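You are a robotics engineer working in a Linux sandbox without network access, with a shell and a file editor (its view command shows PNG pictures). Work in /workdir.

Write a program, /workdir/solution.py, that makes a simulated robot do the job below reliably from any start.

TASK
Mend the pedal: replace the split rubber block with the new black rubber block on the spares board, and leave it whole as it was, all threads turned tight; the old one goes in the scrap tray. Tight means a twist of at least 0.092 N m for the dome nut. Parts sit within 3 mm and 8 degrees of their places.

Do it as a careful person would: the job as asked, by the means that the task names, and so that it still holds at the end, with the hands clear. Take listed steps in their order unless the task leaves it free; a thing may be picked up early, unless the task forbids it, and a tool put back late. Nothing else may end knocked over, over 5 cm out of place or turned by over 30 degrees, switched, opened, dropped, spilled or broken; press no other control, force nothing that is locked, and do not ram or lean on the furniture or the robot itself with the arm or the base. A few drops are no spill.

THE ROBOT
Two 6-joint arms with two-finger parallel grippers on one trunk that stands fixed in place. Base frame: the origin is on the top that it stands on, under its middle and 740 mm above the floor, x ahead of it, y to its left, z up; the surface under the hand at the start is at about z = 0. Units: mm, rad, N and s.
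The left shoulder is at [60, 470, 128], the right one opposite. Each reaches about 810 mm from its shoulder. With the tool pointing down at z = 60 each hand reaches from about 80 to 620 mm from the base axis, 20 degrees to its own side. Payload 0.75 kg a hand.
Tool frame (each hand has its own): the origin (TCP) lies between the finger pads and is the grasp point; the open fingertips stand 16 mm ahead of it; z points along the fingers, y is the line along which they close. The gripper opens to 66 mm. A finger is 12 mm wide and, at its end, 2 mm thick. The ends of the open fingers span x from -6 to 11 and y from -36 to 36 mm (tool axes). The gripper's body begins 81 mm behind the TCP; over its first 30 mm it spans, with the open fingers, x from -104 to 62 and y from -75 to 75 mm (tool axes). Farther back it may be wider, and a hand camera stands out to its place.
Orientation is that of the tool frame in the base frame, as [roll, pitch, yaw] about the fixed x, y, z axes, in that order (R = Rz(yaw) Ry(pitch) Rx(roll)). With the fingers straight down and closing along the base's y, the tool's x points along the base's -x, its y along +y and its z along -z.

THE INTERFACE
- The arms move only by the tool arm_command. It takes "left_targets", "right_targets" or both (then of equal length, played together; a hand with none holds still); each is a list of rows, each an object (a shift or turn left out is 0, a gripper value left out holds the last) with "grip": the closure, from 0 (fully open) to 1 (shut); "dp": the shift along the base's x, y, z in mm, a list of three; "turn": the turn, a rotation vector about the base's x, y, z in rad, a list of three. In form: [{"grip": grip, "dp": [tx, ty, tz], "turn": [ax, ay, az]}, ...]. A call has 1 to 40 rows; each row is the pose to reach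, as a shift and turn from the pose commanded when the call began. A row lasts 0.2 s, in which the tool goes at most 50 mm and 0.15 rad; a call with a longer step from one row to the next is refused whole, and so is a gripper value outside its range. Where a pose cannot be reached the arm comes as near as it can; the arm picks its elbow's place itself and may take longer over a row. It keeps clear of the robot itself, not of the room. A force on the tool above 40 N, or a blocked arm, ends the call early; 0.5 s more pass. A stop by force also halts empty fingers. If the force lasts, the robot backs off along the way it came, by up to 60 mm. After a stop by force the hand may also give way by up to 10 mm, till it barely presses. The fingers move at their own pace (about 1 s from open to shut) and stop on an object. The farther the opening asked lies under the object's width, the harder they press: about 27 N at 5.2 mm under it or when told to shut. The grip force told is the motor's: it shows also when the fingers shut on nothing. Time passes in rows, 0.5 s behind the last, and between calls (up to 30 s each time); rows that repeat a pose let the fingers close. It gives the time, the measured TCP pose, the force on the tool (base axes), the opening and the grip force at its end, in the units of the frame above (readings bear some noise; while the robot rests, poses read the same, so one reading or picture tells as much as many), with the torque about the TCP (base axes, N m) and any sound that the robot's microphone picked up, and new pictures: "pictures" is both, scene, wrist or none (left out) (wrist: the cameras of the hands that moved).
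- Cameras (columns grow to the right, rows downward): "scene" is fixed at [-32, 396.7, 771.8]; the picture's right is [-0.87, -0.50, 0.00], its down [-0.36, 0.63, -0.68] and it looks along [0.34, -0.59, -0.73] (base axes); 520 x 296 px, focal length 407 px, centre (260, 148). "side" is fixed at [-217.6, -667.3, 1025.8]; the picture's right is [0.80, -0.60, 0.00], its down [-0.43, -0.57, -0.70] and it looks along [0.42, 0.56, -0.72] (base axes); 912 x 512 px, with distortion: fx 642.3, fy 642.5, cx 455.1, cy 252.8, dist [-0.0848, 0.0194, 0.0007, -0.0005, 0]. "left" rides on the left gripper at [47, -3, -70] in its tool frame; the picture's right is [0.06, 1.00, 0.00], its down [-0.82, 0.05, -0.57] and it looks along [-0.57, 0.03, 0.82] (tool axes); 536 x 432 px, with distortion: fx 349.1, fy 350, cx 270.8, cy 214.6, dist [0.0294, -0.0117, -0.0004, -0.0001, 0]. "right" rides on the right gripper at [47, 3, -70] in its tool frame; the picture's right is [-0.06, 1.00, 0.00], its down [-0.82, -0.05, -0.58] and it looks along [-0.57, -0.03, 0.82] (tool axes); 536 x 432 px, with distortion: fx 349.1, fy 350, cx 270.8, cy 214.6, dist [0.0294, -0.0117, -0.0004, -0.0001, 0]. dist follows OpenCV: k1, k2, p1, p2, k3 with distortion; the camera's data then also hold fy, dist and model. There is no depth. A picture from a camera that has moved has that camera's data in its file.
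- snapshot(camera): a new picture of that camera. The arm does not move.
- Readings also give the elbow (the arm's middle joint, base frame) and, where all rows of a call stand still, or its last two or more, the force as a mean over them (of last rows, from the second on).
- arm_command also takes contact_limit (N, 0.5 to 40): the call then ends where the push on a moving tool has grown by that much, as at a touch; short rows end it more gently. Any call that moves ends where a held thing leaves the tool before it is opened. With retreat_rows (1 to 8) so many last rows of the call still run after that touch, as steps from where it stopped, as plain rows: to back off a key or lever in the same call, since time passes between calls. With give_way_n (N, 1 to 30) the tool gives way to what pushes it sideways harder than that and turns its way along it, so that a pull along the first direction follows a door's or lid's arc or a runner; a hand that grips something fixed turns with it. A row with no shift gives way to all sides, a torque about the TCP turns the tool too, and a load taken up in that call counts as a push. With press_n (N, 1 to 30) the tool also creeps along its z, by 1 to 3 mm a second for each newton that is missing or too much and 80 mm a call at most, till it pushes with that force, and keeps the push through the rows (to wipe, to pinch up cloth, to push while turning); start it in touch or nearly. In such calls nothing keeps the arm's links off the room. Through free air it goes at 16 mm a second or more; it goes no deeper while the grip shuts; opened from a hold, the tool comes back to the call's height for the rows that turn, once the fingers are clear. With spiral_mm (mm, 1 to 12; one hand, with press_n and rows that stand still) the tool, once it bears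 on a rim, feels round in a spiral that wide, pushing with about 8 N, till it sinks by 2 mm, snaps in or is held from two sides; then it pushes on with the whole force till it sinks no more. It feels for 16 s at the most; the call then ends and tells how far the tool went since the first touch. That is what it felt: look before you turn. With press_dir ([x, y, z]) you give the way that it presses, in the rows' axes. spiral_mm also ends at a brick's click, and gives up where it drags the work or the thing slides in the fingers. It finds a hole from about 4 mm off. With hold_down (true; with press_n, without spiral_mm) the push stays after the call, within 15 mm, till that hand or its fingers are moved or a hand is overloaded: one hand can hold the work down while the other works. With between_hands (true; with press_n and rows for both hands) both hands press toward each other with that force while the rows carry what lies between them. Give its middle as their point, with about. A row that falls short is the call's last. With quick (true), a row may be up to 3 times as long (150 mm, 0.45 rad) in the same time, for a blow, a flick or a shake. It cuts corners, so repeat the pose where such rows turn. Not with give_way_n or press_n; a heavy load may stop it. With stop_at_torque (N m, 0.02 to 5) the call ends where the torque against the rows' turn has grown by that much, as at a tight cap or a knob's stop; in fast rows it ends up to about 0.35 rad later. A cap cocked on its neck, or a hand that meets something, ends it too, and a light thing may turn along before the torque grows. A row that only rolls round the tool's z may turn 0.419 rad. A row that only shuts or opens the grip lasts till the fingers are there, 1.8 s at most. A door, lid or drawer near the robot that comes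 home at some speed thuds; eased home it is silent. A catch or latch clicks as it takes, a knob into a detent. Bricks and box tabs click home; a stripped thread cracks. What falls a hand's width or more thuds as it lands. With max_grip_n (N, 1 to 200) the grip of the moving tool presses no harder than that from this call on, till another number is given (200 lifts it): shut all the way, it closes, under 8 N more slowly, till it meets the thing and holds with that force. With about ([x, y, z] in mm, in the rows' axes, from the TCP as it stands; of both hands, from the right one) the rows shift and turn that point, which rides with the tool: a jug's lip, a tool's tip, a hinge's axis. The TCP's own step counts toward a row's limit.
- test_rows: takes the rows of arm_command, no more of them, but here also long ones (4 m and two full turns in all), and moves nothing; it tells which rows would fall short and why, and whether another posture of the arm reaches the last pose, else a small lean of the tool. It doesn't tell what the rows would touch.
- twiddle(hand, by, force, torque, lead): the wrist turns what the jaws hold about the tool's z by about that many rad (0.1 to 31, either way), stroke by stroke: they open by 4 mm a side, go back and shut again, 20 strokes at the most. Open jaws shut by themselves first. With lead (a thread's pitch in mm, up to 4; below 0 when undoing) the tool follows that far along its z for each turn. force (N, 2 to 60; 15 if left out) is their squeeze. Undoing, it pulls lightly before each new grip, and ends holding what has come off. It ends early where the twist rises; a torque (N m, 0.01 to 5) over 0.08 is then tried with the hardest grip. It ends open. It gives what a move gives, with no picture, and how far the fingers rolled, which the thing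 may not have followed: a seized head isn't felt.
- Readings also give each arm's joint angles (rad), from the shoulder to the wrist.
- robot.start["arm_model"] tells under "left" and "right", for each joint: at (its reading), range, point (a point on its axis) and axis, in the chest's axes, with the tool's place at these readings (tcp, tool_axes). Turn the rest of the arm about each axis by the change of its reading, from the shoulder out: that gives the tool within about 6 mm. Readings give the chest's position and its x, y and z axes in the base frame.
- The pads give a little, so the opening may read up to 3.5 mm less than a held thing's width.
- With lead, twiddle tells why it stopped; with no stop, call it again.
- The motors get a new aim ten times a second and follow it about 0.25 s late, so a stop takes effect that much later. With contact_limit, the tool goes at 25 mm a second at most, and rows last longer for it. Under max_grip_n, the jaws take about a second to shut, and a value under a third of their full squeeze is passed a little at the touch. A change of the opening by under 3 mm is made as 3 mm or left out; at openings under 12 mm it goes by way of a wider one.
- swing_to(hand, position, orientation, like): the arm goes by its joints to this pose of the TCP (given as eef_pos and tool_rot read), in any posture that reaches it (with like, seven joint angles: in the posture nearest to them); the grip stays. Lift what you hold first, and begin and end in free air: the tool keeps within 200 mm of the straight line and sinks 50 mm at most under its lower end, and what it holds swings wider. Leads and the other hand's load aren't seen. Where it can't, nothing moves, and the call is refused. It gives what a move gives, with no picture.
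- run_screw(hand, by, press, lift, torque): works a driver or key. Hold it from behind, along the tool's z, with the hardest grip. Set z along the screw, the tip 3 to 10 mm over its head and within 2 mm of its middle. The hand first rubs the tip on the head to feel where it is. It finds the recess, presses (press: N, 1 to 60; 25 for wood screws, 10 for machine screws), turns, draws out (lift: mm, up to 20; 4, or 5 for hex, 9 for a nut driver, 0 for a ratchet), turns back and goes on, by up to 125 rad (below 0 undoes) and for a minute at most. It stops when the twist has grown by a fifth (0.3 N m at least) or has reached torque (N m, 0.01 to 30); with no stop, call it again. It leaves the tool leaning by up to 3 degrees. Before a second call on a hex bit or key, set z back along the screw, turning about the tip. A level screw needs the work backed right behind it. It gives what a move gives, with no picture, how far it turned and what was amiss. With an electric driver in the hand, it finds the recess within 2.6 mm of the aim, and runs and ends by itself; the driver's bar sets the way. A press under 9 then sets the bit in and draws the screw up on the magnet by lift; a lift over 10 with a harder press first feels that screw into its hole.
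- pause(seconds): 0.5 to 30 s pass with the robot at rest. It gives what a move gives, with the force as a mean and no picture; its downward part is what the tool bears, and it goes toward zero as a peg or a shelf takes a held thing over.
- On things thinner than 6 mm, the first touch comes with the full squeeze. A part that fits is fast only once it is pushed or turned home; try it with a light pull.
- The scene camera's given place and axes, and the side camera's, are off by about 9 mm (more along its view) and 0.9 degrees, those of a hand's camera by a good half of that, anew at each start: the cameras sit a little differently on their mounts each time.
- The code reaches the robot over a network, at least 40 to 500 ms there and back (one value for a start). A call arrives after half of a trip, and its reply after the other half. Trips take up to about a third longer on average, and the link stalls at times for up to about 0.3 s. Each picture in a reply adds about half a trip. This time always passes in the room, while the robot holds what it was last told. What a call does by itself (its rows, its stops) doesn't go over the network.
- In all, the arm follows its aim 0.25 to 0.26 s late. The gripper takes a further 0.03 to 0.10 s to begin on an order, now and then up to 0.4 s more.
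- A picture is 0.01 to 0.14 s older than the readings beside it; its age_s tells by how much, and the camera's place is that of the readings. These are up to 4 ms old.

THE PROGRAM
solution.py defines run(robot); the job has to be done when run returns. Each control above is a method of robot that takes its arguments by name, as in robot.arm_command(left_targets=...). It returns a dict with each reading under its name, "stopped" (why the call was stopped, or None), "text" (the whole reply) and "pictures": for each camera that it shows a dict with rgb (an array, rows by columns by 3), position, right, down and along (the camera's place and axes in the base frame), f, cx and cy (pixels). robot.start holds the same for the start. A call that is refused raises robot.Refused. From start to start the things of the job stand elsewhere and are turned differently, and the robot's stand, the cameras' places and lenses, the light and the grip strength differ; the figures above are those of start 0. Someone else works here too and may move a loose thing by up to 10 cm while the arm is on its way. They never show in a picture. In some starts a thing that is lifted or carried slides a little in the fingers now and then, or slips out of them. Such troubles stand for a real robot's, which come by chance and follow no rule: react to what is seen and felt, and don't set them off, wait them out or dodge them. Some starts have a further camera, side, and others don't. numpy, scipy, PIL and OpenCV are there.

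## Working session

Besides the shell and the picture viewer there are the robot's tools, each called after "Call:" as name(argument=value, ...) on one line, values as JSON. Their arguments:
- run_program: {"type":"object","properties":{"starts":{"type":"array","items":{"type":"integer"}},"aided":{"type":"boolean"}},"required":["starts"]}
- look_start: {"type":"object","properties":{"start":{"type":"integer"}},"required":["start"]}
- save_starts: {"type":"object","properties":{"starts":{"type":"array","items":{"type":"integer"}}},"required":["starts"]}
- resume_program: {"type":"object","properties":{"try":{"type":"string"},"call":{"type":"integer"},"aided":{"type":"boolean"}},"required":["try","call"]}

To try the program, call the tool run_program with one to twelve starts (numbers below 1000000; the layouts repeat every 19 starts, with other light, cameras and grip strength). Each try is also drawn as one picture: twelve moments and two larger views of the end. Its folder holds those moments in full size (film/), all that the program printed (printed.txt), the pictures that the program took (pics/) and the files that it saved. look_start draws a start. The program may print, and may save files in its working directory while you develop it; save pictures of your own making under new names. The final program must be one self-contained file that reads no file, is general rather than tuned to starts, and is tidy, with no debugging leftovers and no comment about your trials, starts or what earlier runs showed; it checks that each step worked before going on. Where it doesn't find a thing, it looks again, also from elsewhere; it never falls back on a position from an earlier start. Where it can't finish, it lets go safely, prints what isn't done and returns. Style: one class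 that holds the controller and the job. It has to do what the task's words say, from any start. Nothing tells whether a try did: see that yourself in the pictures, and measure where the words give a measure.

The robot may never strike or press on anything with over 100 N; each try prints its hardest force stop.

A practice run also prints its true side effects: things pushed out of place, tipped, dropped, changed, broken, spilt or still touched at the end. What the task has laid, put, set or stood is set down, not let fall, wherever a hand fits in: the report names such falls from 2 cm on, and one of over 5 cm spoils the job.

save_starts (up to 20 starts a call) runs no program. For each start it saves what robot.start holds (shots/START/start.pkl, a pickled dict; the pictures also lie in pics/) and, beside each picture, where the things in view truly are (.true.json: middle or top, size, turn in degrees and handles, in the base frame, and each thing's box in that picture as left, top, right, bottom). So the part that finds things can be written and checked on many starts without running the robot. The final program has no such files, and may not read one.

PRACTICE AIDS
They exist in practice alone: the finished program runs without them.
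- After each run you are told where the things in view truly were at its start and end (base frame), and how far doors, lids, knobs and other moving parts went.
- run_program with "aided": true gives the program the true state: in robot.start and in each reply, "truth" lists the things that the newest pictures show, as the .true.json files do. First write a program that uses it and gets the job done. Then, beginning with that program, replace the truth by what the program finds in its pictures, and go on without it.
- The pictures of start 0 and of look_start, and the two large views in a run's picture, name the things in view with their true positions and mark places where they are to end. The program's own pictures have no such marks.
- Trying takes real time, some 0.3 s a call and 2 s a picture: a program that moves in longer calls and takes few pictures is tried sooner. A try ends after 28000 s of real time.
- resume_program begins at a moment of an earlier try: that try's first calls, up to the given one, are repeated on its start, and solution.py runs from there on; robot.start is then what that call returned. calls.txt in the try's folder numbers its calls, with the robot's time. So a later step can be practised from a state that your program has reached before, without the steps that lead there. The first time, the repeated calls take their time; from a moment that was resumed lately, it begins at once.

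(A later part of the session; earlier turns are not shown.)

```bash
cd /workdir; ls; ls my; cat my/core.py
```

```text
my
pics
runs
shots
solution.py
start0
__pycache__
arm.py
bundle.py
cal.pkl
core.py
dbg.py
geo.py
harness.py
job.py
kin.py
l.sh
mont.py
mount.pkl
old
t1.py
t10.py
t2.py
t3.py
t4.py
t5.py
t6.py
t7.py
t8.py
t9.py
v.py
vis.py
x.py
x2.py
x3.py
z1.png
z2.png
import itertools
from types import SimpleNamespace as Record

import cv2
import numpy as np
from numpy.linalg import inv, norm
from scipy.ndimage import gaussian_filter1d
from scipy.optimize import least_squares
from scipy.spatial import ConvexHull
from scipy.spatial.transform import Rotation

# ---------------------------------------------------------------- poses (4 x 4; mm, rad)

X, Y, Z = np.eye(3)
PI = np.pi


def turn(vector):
    return cv2.Rodrigues(np.asarray(vector, float))[0]


def rotvec(R):
    return Rotation.from_matrix(R).as_rotvec()


def frame(p=(0, 0, 0), R=np.eye(3)):
    T = np.eye(4)
    T[:3, :3], T[:3, 3] = R, p
    return T


def flat(x=0, y=0, z=0, yaw=0):
    return frame((x, y, z), turn(Z * yaw))


def spun(axis, angle):
    return frame(R=turn(axis * angle))


def carry(T, points):
    return np.asarray(points, float) @ T[:3, :3].T + T[:3, 3]


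def twist(x):
    return frame(x[:3], turn(x[3:]))


def untwist(T):
    return np.r_[T[:3, 3], rotvec(T[:3, :3])]


def gap(A, B):
    """Shift and turn, in base axes, that take pose B to pose A."""
    return np.r_[A[:3, 3] - B[:3, 3], rotvec(A[:3, :3] @ B[:3, :3].T)]


def yaw_of(T):
    return np.arctan2(T[1, 0], T[0, 0])


def wrap(angle, period=2 * PI):
    return (angle + period / 2) % period - period / 2


def between(A, B, share):
    step = gap(B, A) * share
    return frame(A[:3, 3] + step[:3], turn(step[3:]) @ A[:3, :3])


def pointing_down(p, yaw=0., lean=0.):
    """A tool pose with the fingers down, turned by yaw and leant about the closing line."""
    return frame(p, turn(Z * yaw) @ np.diag([-1., 1, -1]) @ turn(Y * lean))


# ---------------------------------------------------------------- the arm

MIRROR = {'left': np.array([-1, 1, 1, -1, 1, -1.]), 'right': np.ones(6)}
UPPER_ARM, FOREARM, HAND, LONGEST = np.array([59.7, 0, 300]), 300., 199.7, 594.
LOWEST = np.array([-2.9, -1.7, .36, -2.9, .25, -2.95])
HIGHEST = np.array([2.9, 1.17, 3., 2.9, 2.12, 2.95])
DEAD_BAND = np.array([.003, .016, .006, .003, .004, .004])


def forward(shoulder, q):
    T = frame(shoulder)
    shifts = (0 * Z, 0 * Z, UPPER_ARM, FOREARM * Z, 0 * Z, 0 * Z)
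    for axis, shift, angle in zip((Z, Y, Y, Z, Y, Z), shifts, q):
        T = T @ frame(shift, turn(axis * angle))
    return T @ frame(HAND * Z)


def backward(shoulder, T, roll=0.):
    """Joint angles for a tool pose (elbow up, last joint nearest to roll), or None."""
    wrist = T[:3, 3] - HAND * T[:3, 2] - shoulder
    upper, span = norm(UPPER_ARM), norm(wrist)
    bend = (span ** 2 - upper ** 2 - FOREARM ** 2) / (2 * upper * FOREARM)
    if abs(bend) >= 1:
        return None
    bend, crank = np.arccos(bend), np.arctan2(UPPER_ARM[0], UPPER_ARM[2])
    waist = np.arctan2(wrist[1], wrist[0])
    lift = (np.arctan2(norm(wrist[:2]), wrist[2]) - crank
            - np.arctan2(FOREARM * np.sin(bend), upper + FOREARM * np.cos(bend)))
    R = (turn(Z * waist) @ turn(Y * (lift + bend + crank))).T @ T[:3, :3]
    return np.array([waist, lift, bend + crank, np.arctan2(R[1, 2], R[0, 2]),
                     np.arccos(np.clip(R[2, 2], -1, 1)),
                     roll + wrap(np.arctan2(R[2, 1], -R[2, 0]) - roll)])


def reach_for(shoulder, T, roll=0., most=1.2):
    """Joint angles for a tool pose; at arm's length the tool leans as much as it has to."""
    out = T[:3, 3] - shoulder
    axis = np.cross(out, Z) / norm(out[:2])
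    for lean in np.arange(0, most + .001, .004):
        R = turn(axis * lean) @ T[:3, :3]
        if norm(out - HAND * R[:, 2]) < LONGEST:
            return backward(shoulder, frame(T[:3, 3], R), roll)
    return None


# ---------------------------------------------------------------- shapes: lists of convex solids

def solid(points, tone='any', creases=True, cut=None):
    """The hull of the points. Its tone says how its outline stands out in a picture.

    cut: a height at which it is only cut off, and has no edges.
    """
    points = np.asarray(points, float)
    hull = ConvexHull(points)
    planes = hull.equations
    edges = [(np.delete(corners, k), (planes[i], planes[j]))
             for i, (corners, beside) in enumerate(zip(hull.simplices, hull.neighbors))
             for k, j in enumerate(beside) if j > i and planes[i, :3] @ planes[j, :3] < .9999]
    edges = [edge for edge in edges if (points[edge[0], 2] != cut).any()]
    ends, faces = (np.array(column) for column in zip(*edges))
    sharp = ((faces[:, 0, :3] * faces[:, 1, :3]).sum(1) < .9) & creases
    return Record(points=points, ends=ends, faces=faces, sharp=sharp, tone=tone,
                  planes=np.unique(planes.round(5), axis=0))


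def placed(T, shape):
    back = inv(T)
    return [Record(points=carry(T, s.points), ends=s.ends, faces=s.faces @ back, sharp=s.sharp,
                   tone=s.tone, planes=s.planes @ back) for s in shape]


def apart(shape, other):
    """A lower bound of the distance between two shapes."""
    def beyond(a, b):
        return (b.points @ a.planes[:, :3].T + a.planes[:, 3]).min(0).max()
    return min((max(beyond(a, b), beyond(b, a)) for a in shape for b in other), default=np.inf)


def box(length, width, z0, z1, x=0., y=0.):
    return [(x + a * length / 2, y + b * width / 2, z)
            for a in (-1, 1) for b in (-1, 1) for z in (z0, z1)]


def lathe(rings, sides=16):
    angles = (np.arange(sides) + .5) * 2 * PI / sides
    return [(r * np.cos(a), r * np.sin(a), z) for r, z in rings for a in angles]


TIP = 16.2
FINGER = np.array([(8.47, -.05, TIP), (8.47, 1.52, TIP), (-1.51, -.05, TIP), (-1.51, 1.52, TIP),
                   (14.49, 2.98, -14), (14.49, 14.94, -14), (-12.38, 2.98, -14), (-12.38, 14.94, -14)])
FINGER_END = [[solid(FINGER * (1, side, 1), 'dark', False, -14)] for side in (-1, 1)]
FINGER_WHOLE = [[solid(np.vstack([FINGER[:4], FINGER[:4] + 2.2 * (FINGER[4:] - FINGER[:4])])
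                       * (1, side, 1))] for side in (-1, 1)]


def fingers(width, halves=FINGER_WHOLE):
    return placed(flat(y=-width / 2), halves[0]) + placed(flat(y=width / 2), halves[1])


HAND_BODY = [solid(box(166, 150, -140, -81, x=-21)), solid(box(46, 46, -81, -60, x=50)),
             solid(box(56, 130, -81, -50)), solid(box(90, 90, -240, -140))]
POLE = [solid(lathe([(56, 0), (56, 85)], 8)), solid(lathe([(32, 85), (32, 900)], 8))]
TABLE = [solid(box(3000, 3000, -300, 0))]

# The pedal's frame stands on the table under its middle, with x along the row of rods.
RODS, BLOCK_SEAT, PLATE_SEAT, NUT_SEAT, ROD_TOP = 34., 88., 121., 124., 134.
FAR_EDGE = 520.
HOLDER = [solid(box(128.8, 98.8, 0, 35), 'blue')]
SPINDLE = [solid(lathe([(7.6, 124.4), (3.9, 134)]))]
ROD_PAIR = [solid(lathe([(3, 55), (3, ROD_TOP - .8), (2.3, ROD_TOP)]) + X * x, cut=55) for x in (RODS, -RODS)]
BLOCK = [solid(box(23.5, 23.5, -33, 33), 'dark', False)]
SPLIT_BLOCK = [solid(box(23.5, 23.5, -33, 33), 'any', False)]
PLATE = [solid(box(93.4, 26.4, 0, 3.4))] + [solid(box(35.7, 1.4, 0, 10.7, y=y)) for y in (-13.8, 13.8)]
NUT = placed(spun(Z, PI / 6), [solid(lathe([(6.95, 0), (6.95, 10.5)], 6)),
                               solid(lathe([(5.6, 10.5), (3.05, 15.5)]))])
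TRAY = [solid(box(150, 120, 0, 30), 'red')]
BOARD = [solid(box(180, 140, 0, 12))]
LEAFLET = [solid(box(193, 440, 0, 1, x=96.5) + box(2, 440, 264, 265, x=96.5))]


# ---------------------------------------------------------------- fitting shapes to pictures

def make_view(picture):
    """A picture without distortion, with its camera."""
    rgb, f = picture['rgb'], picture['f']
    K = np.array([[f, 0, picture['cx']], [0, f, picture['cy']], [0, 0, 1]])
    if 'dist' in picture:
        lens = K.copy()
        lens[1, 1] = picture['fy']
        maps = cv2.initUndistortRectifyMap(lens, np.asarray(picture['dist'], float), None, K,
                                           rgb.shape[1::-1], cv2.CV_32FC1)
        rgb = cv2.remap(rgb, *maps, cv2.INTER_CUBIC, borderMode=cv2.BORDER_REPLICATE)
    axes = np.array([picture['right'], picture['down'], picture['along']]).T
    return Record(rgb=rgb, f=f, centre=K[:2, 2] - .5, size=np.array(rgb.shape[1::-1]),
                  camera=frame(picture['position'], Rotation.from_matrix(axes).as_matrix()))


def pixels(view, P):
    return P[..., :2] / np.maximum(P[..., 2:], 1e-3) * view.f + view.centre


def hidden(P, shape, margin=0.):
    """Which points (camera frame) lie behind a solid of the shape."""
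    behind = np.zeros(len(P), bool)
    for s in shape:
        slope = P @ s.planes[:, :3].T
        slope[np.abs(slope) < 1e-9] = 1e-9
        t = (margin - .03 - s.planes[:, 3]) / slope
        behind |= np.where(slope < 0, t, 0).max(1) < np.minimum(np.where(slope > 0, t, 1).min(1), 1)
    return behind


def outline(view, shape, cover=(), step=4.):
    """Points along the visible edges of a shape (camera frame), with their outward normals."""
    rows = []
    for k, s in enumerate(shape):
        front = s.faces[:, :, 3] > 0
        rim = front[:, 0] != front[:, 1]
        A, B = s.points[s.ends[:, 0]], s.points[s.ends[:, 1]]
        use = (rim | (front.all(1) & s.sharp)) & (A[:, 2] > 8) & (B[:, 2] > 8)
        A, B, rim = A[use], B[use], rim[use]
        along = pixels(view, B) - pixels(view, A)
        length = norm(along, axis=1) + 1e-9
        count = np.clip(np.round(length / step), 1, 200).astype(int)
        edge = np.repeat(np.arange(len(count)), count)
        t = (np.arange(count.sum()) - np.repeat(np.cumsum(count) - count, count) + .5) / count[edge]
        P = A[edge] + t[:, None] * (B - A)[edge]
        N = (along[:, ::-1] * (1, -1) / length[:, None])[edge]
        N *= np.sign((N * (pixels(view, P) - pixels(view, s.points.mean(0)))).sum(1))[:, None]
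        rows.append(np.c_[P, N, (length / count / step)[edge], rim[edge], np.full(len(edge), k)])
    rows = np.vstack(rows)
    uv = pixels(view, rows[:, :3])
    rows = rows[((uv > 3) & (uv < view.size - 4)).all(1)]
    rows = rows[~hidden(rows[:, :3], shape) & ~hidden(rows[:, :3], cover, .8)]
    part = rows[:, 7].astype(int)
    tone = np.where(rows[:, 6] > 0, np.array([s.tone for s in shape])[part], 'any')
    return Record(P=rows[:, :3], uv=pixels(view, rows[:, :3]), N=rows[:, 3:5], weight=rows[:, 5],
                  part=part, tone=tone)


def edges_across(view, line, reach):
    """Offsets and strengths (0 to 1) of the picture's edges across each point of an outline."""
    step = max(.5, reach / 20)
    offsets = np.arange(-reach, reach + step / 2, step)
    profile, rgb = 0, view.rgb.astype(np.float32)
    for aside in (-1.5, 0, 1.5):
        at = (line.uv + aside * line.N[:, ::-1] * (1, -1))[:, None] + offsets[:, None] * line.N[:, None]
        profile = profile + cv2.remap(rgb, at.astype(np.float32), None, cv2.INTER_LINEAR,
                                      borderMode=cv2.BORDER_REPLICATE) / 3
    blur = max(.7 / step, .8)
    slope = gaussian_filter1d(profile, blur, axis=1, order=1, mode='nearest') * blur * 2.5
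    slope /= gaussian_filter1d(profile, 3 * blur, axis=1, mode='nearest').mean(2, keepdims=True) + 30
    r = norm(slope, axis=2) / 1.7
    for tone, colour in (('blue', (1, 0, -1)), ('dark', (1 / 3, 1 / 3, 1 / 3))):
        r[line.tone == tone] = np.maximum(slope[line.tone == tone] @ colour, 0)
    before, r, after = r[:, :-2], r[:, 1:-1], r[:, 2:]
    fine = np.clip(.5 * (before - after) / np.minimum(before - 2 * r + after, -1e-9), -1, 1)
    return offsets[1:-1] + fine * step, ((r >= before) & (r > after)) * r ** 2 / (r ** 2 + .12 ** 2)


def fit(view, shape, pose, spread, cover=(), reaches=(10, 6, 3, 3), expected=None):
    """Moves a shape from pose till its edges lie on those of the picture.

    spread: how far (3 shifts, 3 turns, in the shape's own axes) it may be from the expected pose.
    """
    to_camera = inv(view.camera)
    T, T0 = to_camera @ pose, to_camera @ (pose if expected is None else expected)
    cover = placed(to_camera, cover)
    prior = np.diag(1 / np.asarray(spread, float) ** 2)
    for reach in reaches:
        line = outline(view, placed(T, shape), cover)
        if len(line.P) < 6:
            return Record(pose=pose, score=0., length=0., info=np.zeros((6, 6)))
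        offsets, strength = edges_across(view, line, reach + 2)
        M = carry(inv(T), line.P)
        for sigma in np.geomspace(reach * .6, max(reach * .2, .6), 6):
            P = carry(T, M)
            off = offsets - ((pixels(view, P) - line.uv) * line.N).sum(1)[:, None]
            pull = strength * np.exp(-.5 * (off / sigma) ** 2)
            total = pull.sum(1)
            weight = line.weight * total / (total + .3) / (2 * sigma) ** 2
            G = np.c_[line.N, -(line.N * P[:, :2]).sum(1) / P[:, 2]] * (view.f / P[:, 2:]) @ T[:3, :3]
            J = np.c_[G, np.cross(M, G)]
            info = J.T @ (J * weight[:, None])
            drive = J.T @ (weight * (pull * off).sum(1) / (total + 1e-9)) - prior @ untwist(inv(T0) @ T)
            T = T @ twist(np.linalg.solve(info + prior, drive))
    hits = (strength * np.exp(-.5 * off ** 2)).max(1)
    return Record(pose=view.camera @ T, score=hits @ line.weight / line.weight.sum(),
                  length=line.weight.sum(), info=info)


# ---------------------------------------------------------------- finding things by their colour

def painted(view, shape):
    """The pixels that a shape covers."""
    image = np.zeros(view.rgb.shape[:2], np.uint8)
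    to_camera = inv(view.camera)
    for s in shape:
        P = carry(to_camera, s.points)
        P = P[P[:, 2] > 5]
        if len(P) > 2:
            corners = np.round(np.clip(pixels(view, P), -3e4, 3e4) * 8).astype(np.int32)
            cv2.fillConvexPoly(image, cv2.convexHull(corners), 1, shift=3)
    return image > 0


def grown(mask, by):
    return cv2.dilate(mask.astype(np.uint8), np.ones((2 * by + 1,) * 2, np.uint8)) > 0


def ground(view, uv, height):
    """Where a pixel's ray comes down to a height."""
    ray = view.camera[:3, :3] @ np.r_[(uv - view.centre) / view.f, 1]
    return view.camera[:3, 3] + ray * (height - view.camera[2, 3]) / min(ray[2], -.1)


def colours(view):
    """Masks of the colours that tell the things apart, measured against the table's wood."""
    level = np.log(cv2.GaussianBlur(view.rgb, (0, 0), 1) + np.float32(8))
    red, yellow = level[..., 0] - level[..., 1], level[..., 1] - level[..., 2]
    light = level.mean(2)
    usual = np.array([.27, .34, 4.8])
    samples = np.stack([red, yellow, light], -1)[::6, ::6].reshape(-1, 3)
    for radius in (.18, .13, .1):
        near = samples[(norm(samples[:, :2] - usual[:2], axis=1) < radius) & (samples[:, 2] > 3.9)]
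        if len(near) > 300:
            usual = np.median(near, axis=0)
    red, yellow, light = red - usual[0], yellow - usual[1], light - usual[2]
    return {'wood': (np.hypot(red, yellow) < .14) & (light > -.7),
            'dark': light < -.75,
            'blue': (red + yellow < -.56) & (yellow < -.28) & (light > -1),
            'red': (red - 1.2 * yellow > .42) & (yellow < -.06) & (light > -1),
            'white': (np.hypot(red + .18, yellow + .24) < .11) & (light > -.1)}


def patches(view, tone, cover):
    clear, masks = ~grown(painted(view, cover), 3), colours(view)
    return Record(tone=tone, clear=clear, own=masks[tone] & clear, wood=masks['wood'])


def slide(view, masks, shape, T, rounds):
    """Slides a shape over the table onto the patch of its colour, and rates how well it fills it."""
    body = np.vstack([s.points for s in shape if s.tone == masks.tone])
    middle = body.mean(0)
    window = middle + (body - middle) * 1.25 + np.sign(body - middle) * 4

    def shown(*parts):
        return painted(view, [Record(points=carry(T, points)) for points in parts])

    def centre(patch):
        m = cv2.moments(patch.view(np.uint8), True)
        return ground(view, np.array([m['m10'], m['m01']]) / m['m00'], carry(T, middle)[2])

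    for left in range(rounds, -1, -1):
        seen = masks.clear & ~shown(*(s.points for s in shape if s.tone != masks.tone))
        expected, around = shown(body) & seen, shown(window) & seen
        patch = around & masks.own
        if not expected.any() or not patch.any():
            return Record(pose=T, overlap=0., share=0.)
        if left:
            T = frame((centre(patch) - centre(expected)) * (1, 1, 0)) @ T
    ring = around & ~expected
    on_wood = min(1, 4 * (ring & masks.wood).sum() / (ring.sum() + 1))
    return Record(pose=T, overlap=on_wood * (expected & patch).sum() / (expected | patch).sum(),
                  share=expected.sum() / area_of(view, carry(T, body)))


def area_of(view, points):
    uv = pixels(view, carry(inv(view.camera), points))
    return cv2.contourArea(cv2.convexHull(uv.astype(np.float32))) + 1


def match(view, shape, rests, cover):
    """Poses on the table in which a shape fills a patch of its first solid's colour, the best first.

    rests: the ways in which it may stand, as poses over the origin.
    """
    masks, found = patches(view, shape[0].tone, cover), []
    _, _, stats, centres = cv2.connectedComponentsWithStats(grown(masks.own, 1).view(np.uint8))
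    for k in np.argsort(-stats[1:, 4])[:12] + 1:
        trials = []
        for rest in rests:
            points = carry(rest, shape[0].points)
            spot = ground(view, centres[k], points[:, 2].mean()) * (1, 1, 0)
            if spot[0] < FAR_EDGE and .15 < stats[k, 4] / area_of(view, points + spot) < 3:
                trials += [slide(view, masks, shape, flat(*spot, yaw) @ rest, 2)
                           for yaw in np.arange(0, PI, PI / 8)]
        if trials:
            best = max(trials, key=lambda m: m.overlap)
            for step in (PI / 16, PI / 32):
                T = best.pose
                best = max((slide(view, masks, shape, frame(T[:3, 3], turn(Z * a) @ T[:3, :3]), 2)
                            for a in (-step, 0, step)), key=lambda m: m.overlap)
            found.append(best)
    return sorted((m for m in found if m.share > .3 and m.overlap > .5), key=lambda m: -m.overlap)


# ---------------------------------------------------------------- a plan of the table

CELL = 4.
CELLS = np.stack(np.meshgrid(np.arange(40, 640, CELL), np.arange(-440, 480, CELL), [0.], indexing='ij'),
                 -1)[:, :, 0]


def table_plan(views, covers):
    """For each cell of the table, the share of the pictures that show there wood, paper and an edge."""
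    counts = np.zeros((4,) + CELLS.shape[:2], np.float32)
    for view, cover in zip(views, covers):
        masks, clear = colours(view), ~grown(painted(view, cover), 4)
        light = np.log(cv2.GaussianBlur(view.rgb, (0, 0), 1).mean(2) + 8)
        edges = grown(np.abs(light - cv2.GaussianBlur(light, (0, 0), 3)) > .06, 2)
        P = carry(inv(view.camera), CELLS)
        near = (P[..., 2] > 0) & (norm(P, axis=2) < 640)
        uv = pixels(view, P).astype(np.float32)
        for count, mask in zip(counts, (masks['wood'], masks['white'], edges, clear)):
            count += near * cv2.remap((mask & clear).view(np.uint8), uv, None, cv2.INTER_NEAREST)
    wood, paper, edges = counts[:3] / np.maximum(counts[3], 1)
    return Record(wood=wood, paper=paper, edges=edges)


def leaflet_on(plan):
    """The pose of the standing leaflet: the foot line of the largest patch of paper."""
    paper = (plan.paper > .4) & (plan.wood < .25)
    paper = cv2.morphologyEx(paper.view(np.uint8), cv2.MORPH_OPEN, np.ones((2, 2), np.uint8))
    count, labels, stats, _ = cv2.connectedComponentsWithStats(grown(paper, 2).view(np.uint8))
    if count < 2 or stats[1:, 4].max() * CELL ** 2 < 15000:
        return None
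    points = CELLS[(labels == 1 + np.argmax(stats[1:, 4])) & (paper > 0)]

    def depth(yaw):
        behind = points @ turn(Z * yaw)[:, 0]
        return behind.mean() - np.percentile(behind, 3)

    T = spun(Z, min(np.arange(-.5, .5, .02), key=depth))
    points = carry(inv(T), points)
    foot = np.percentile(points[:, 0], 2)
    return T @ flat(foot, np.percentile(points[points[:, 0] < foot + 40, 1], (1, 99)).mean())


def board_on(plan):
    """The pose of the spares board: a rectangle of edges round plain wood."""
    edges = plan.edges * (cv2.blur(plan.wood, (5, 5)) > .6)
    around = np.mgrid[-32:33, -32:33].transpose(1, 2, 0) * CELL
    best = .25, None
    for yaw in np.arange(0, PI, PI / 60):
        out = (np.abs(around @ turn(Z * yaw)[:2, :2]) - (90, 70)).max(2)
        rim, inside = (np.float32(m / m.sum()) for m in (np.abs(out) < 5, out < -12))
        score = (cv2.filter2D(edges, -1, rim - inside, borderType=cv2.BORDER_CONSTANT)
                 * cv2.filter2D(plan.wood, -1, inside, borderType=cv2.BORDER_CONSTANT))
        if score.max() > best[0]:
            best = score.max(), flat(*CELLS.reshape(-1, 3)[np.argmax(score)], yaw)
    return best[1]
```

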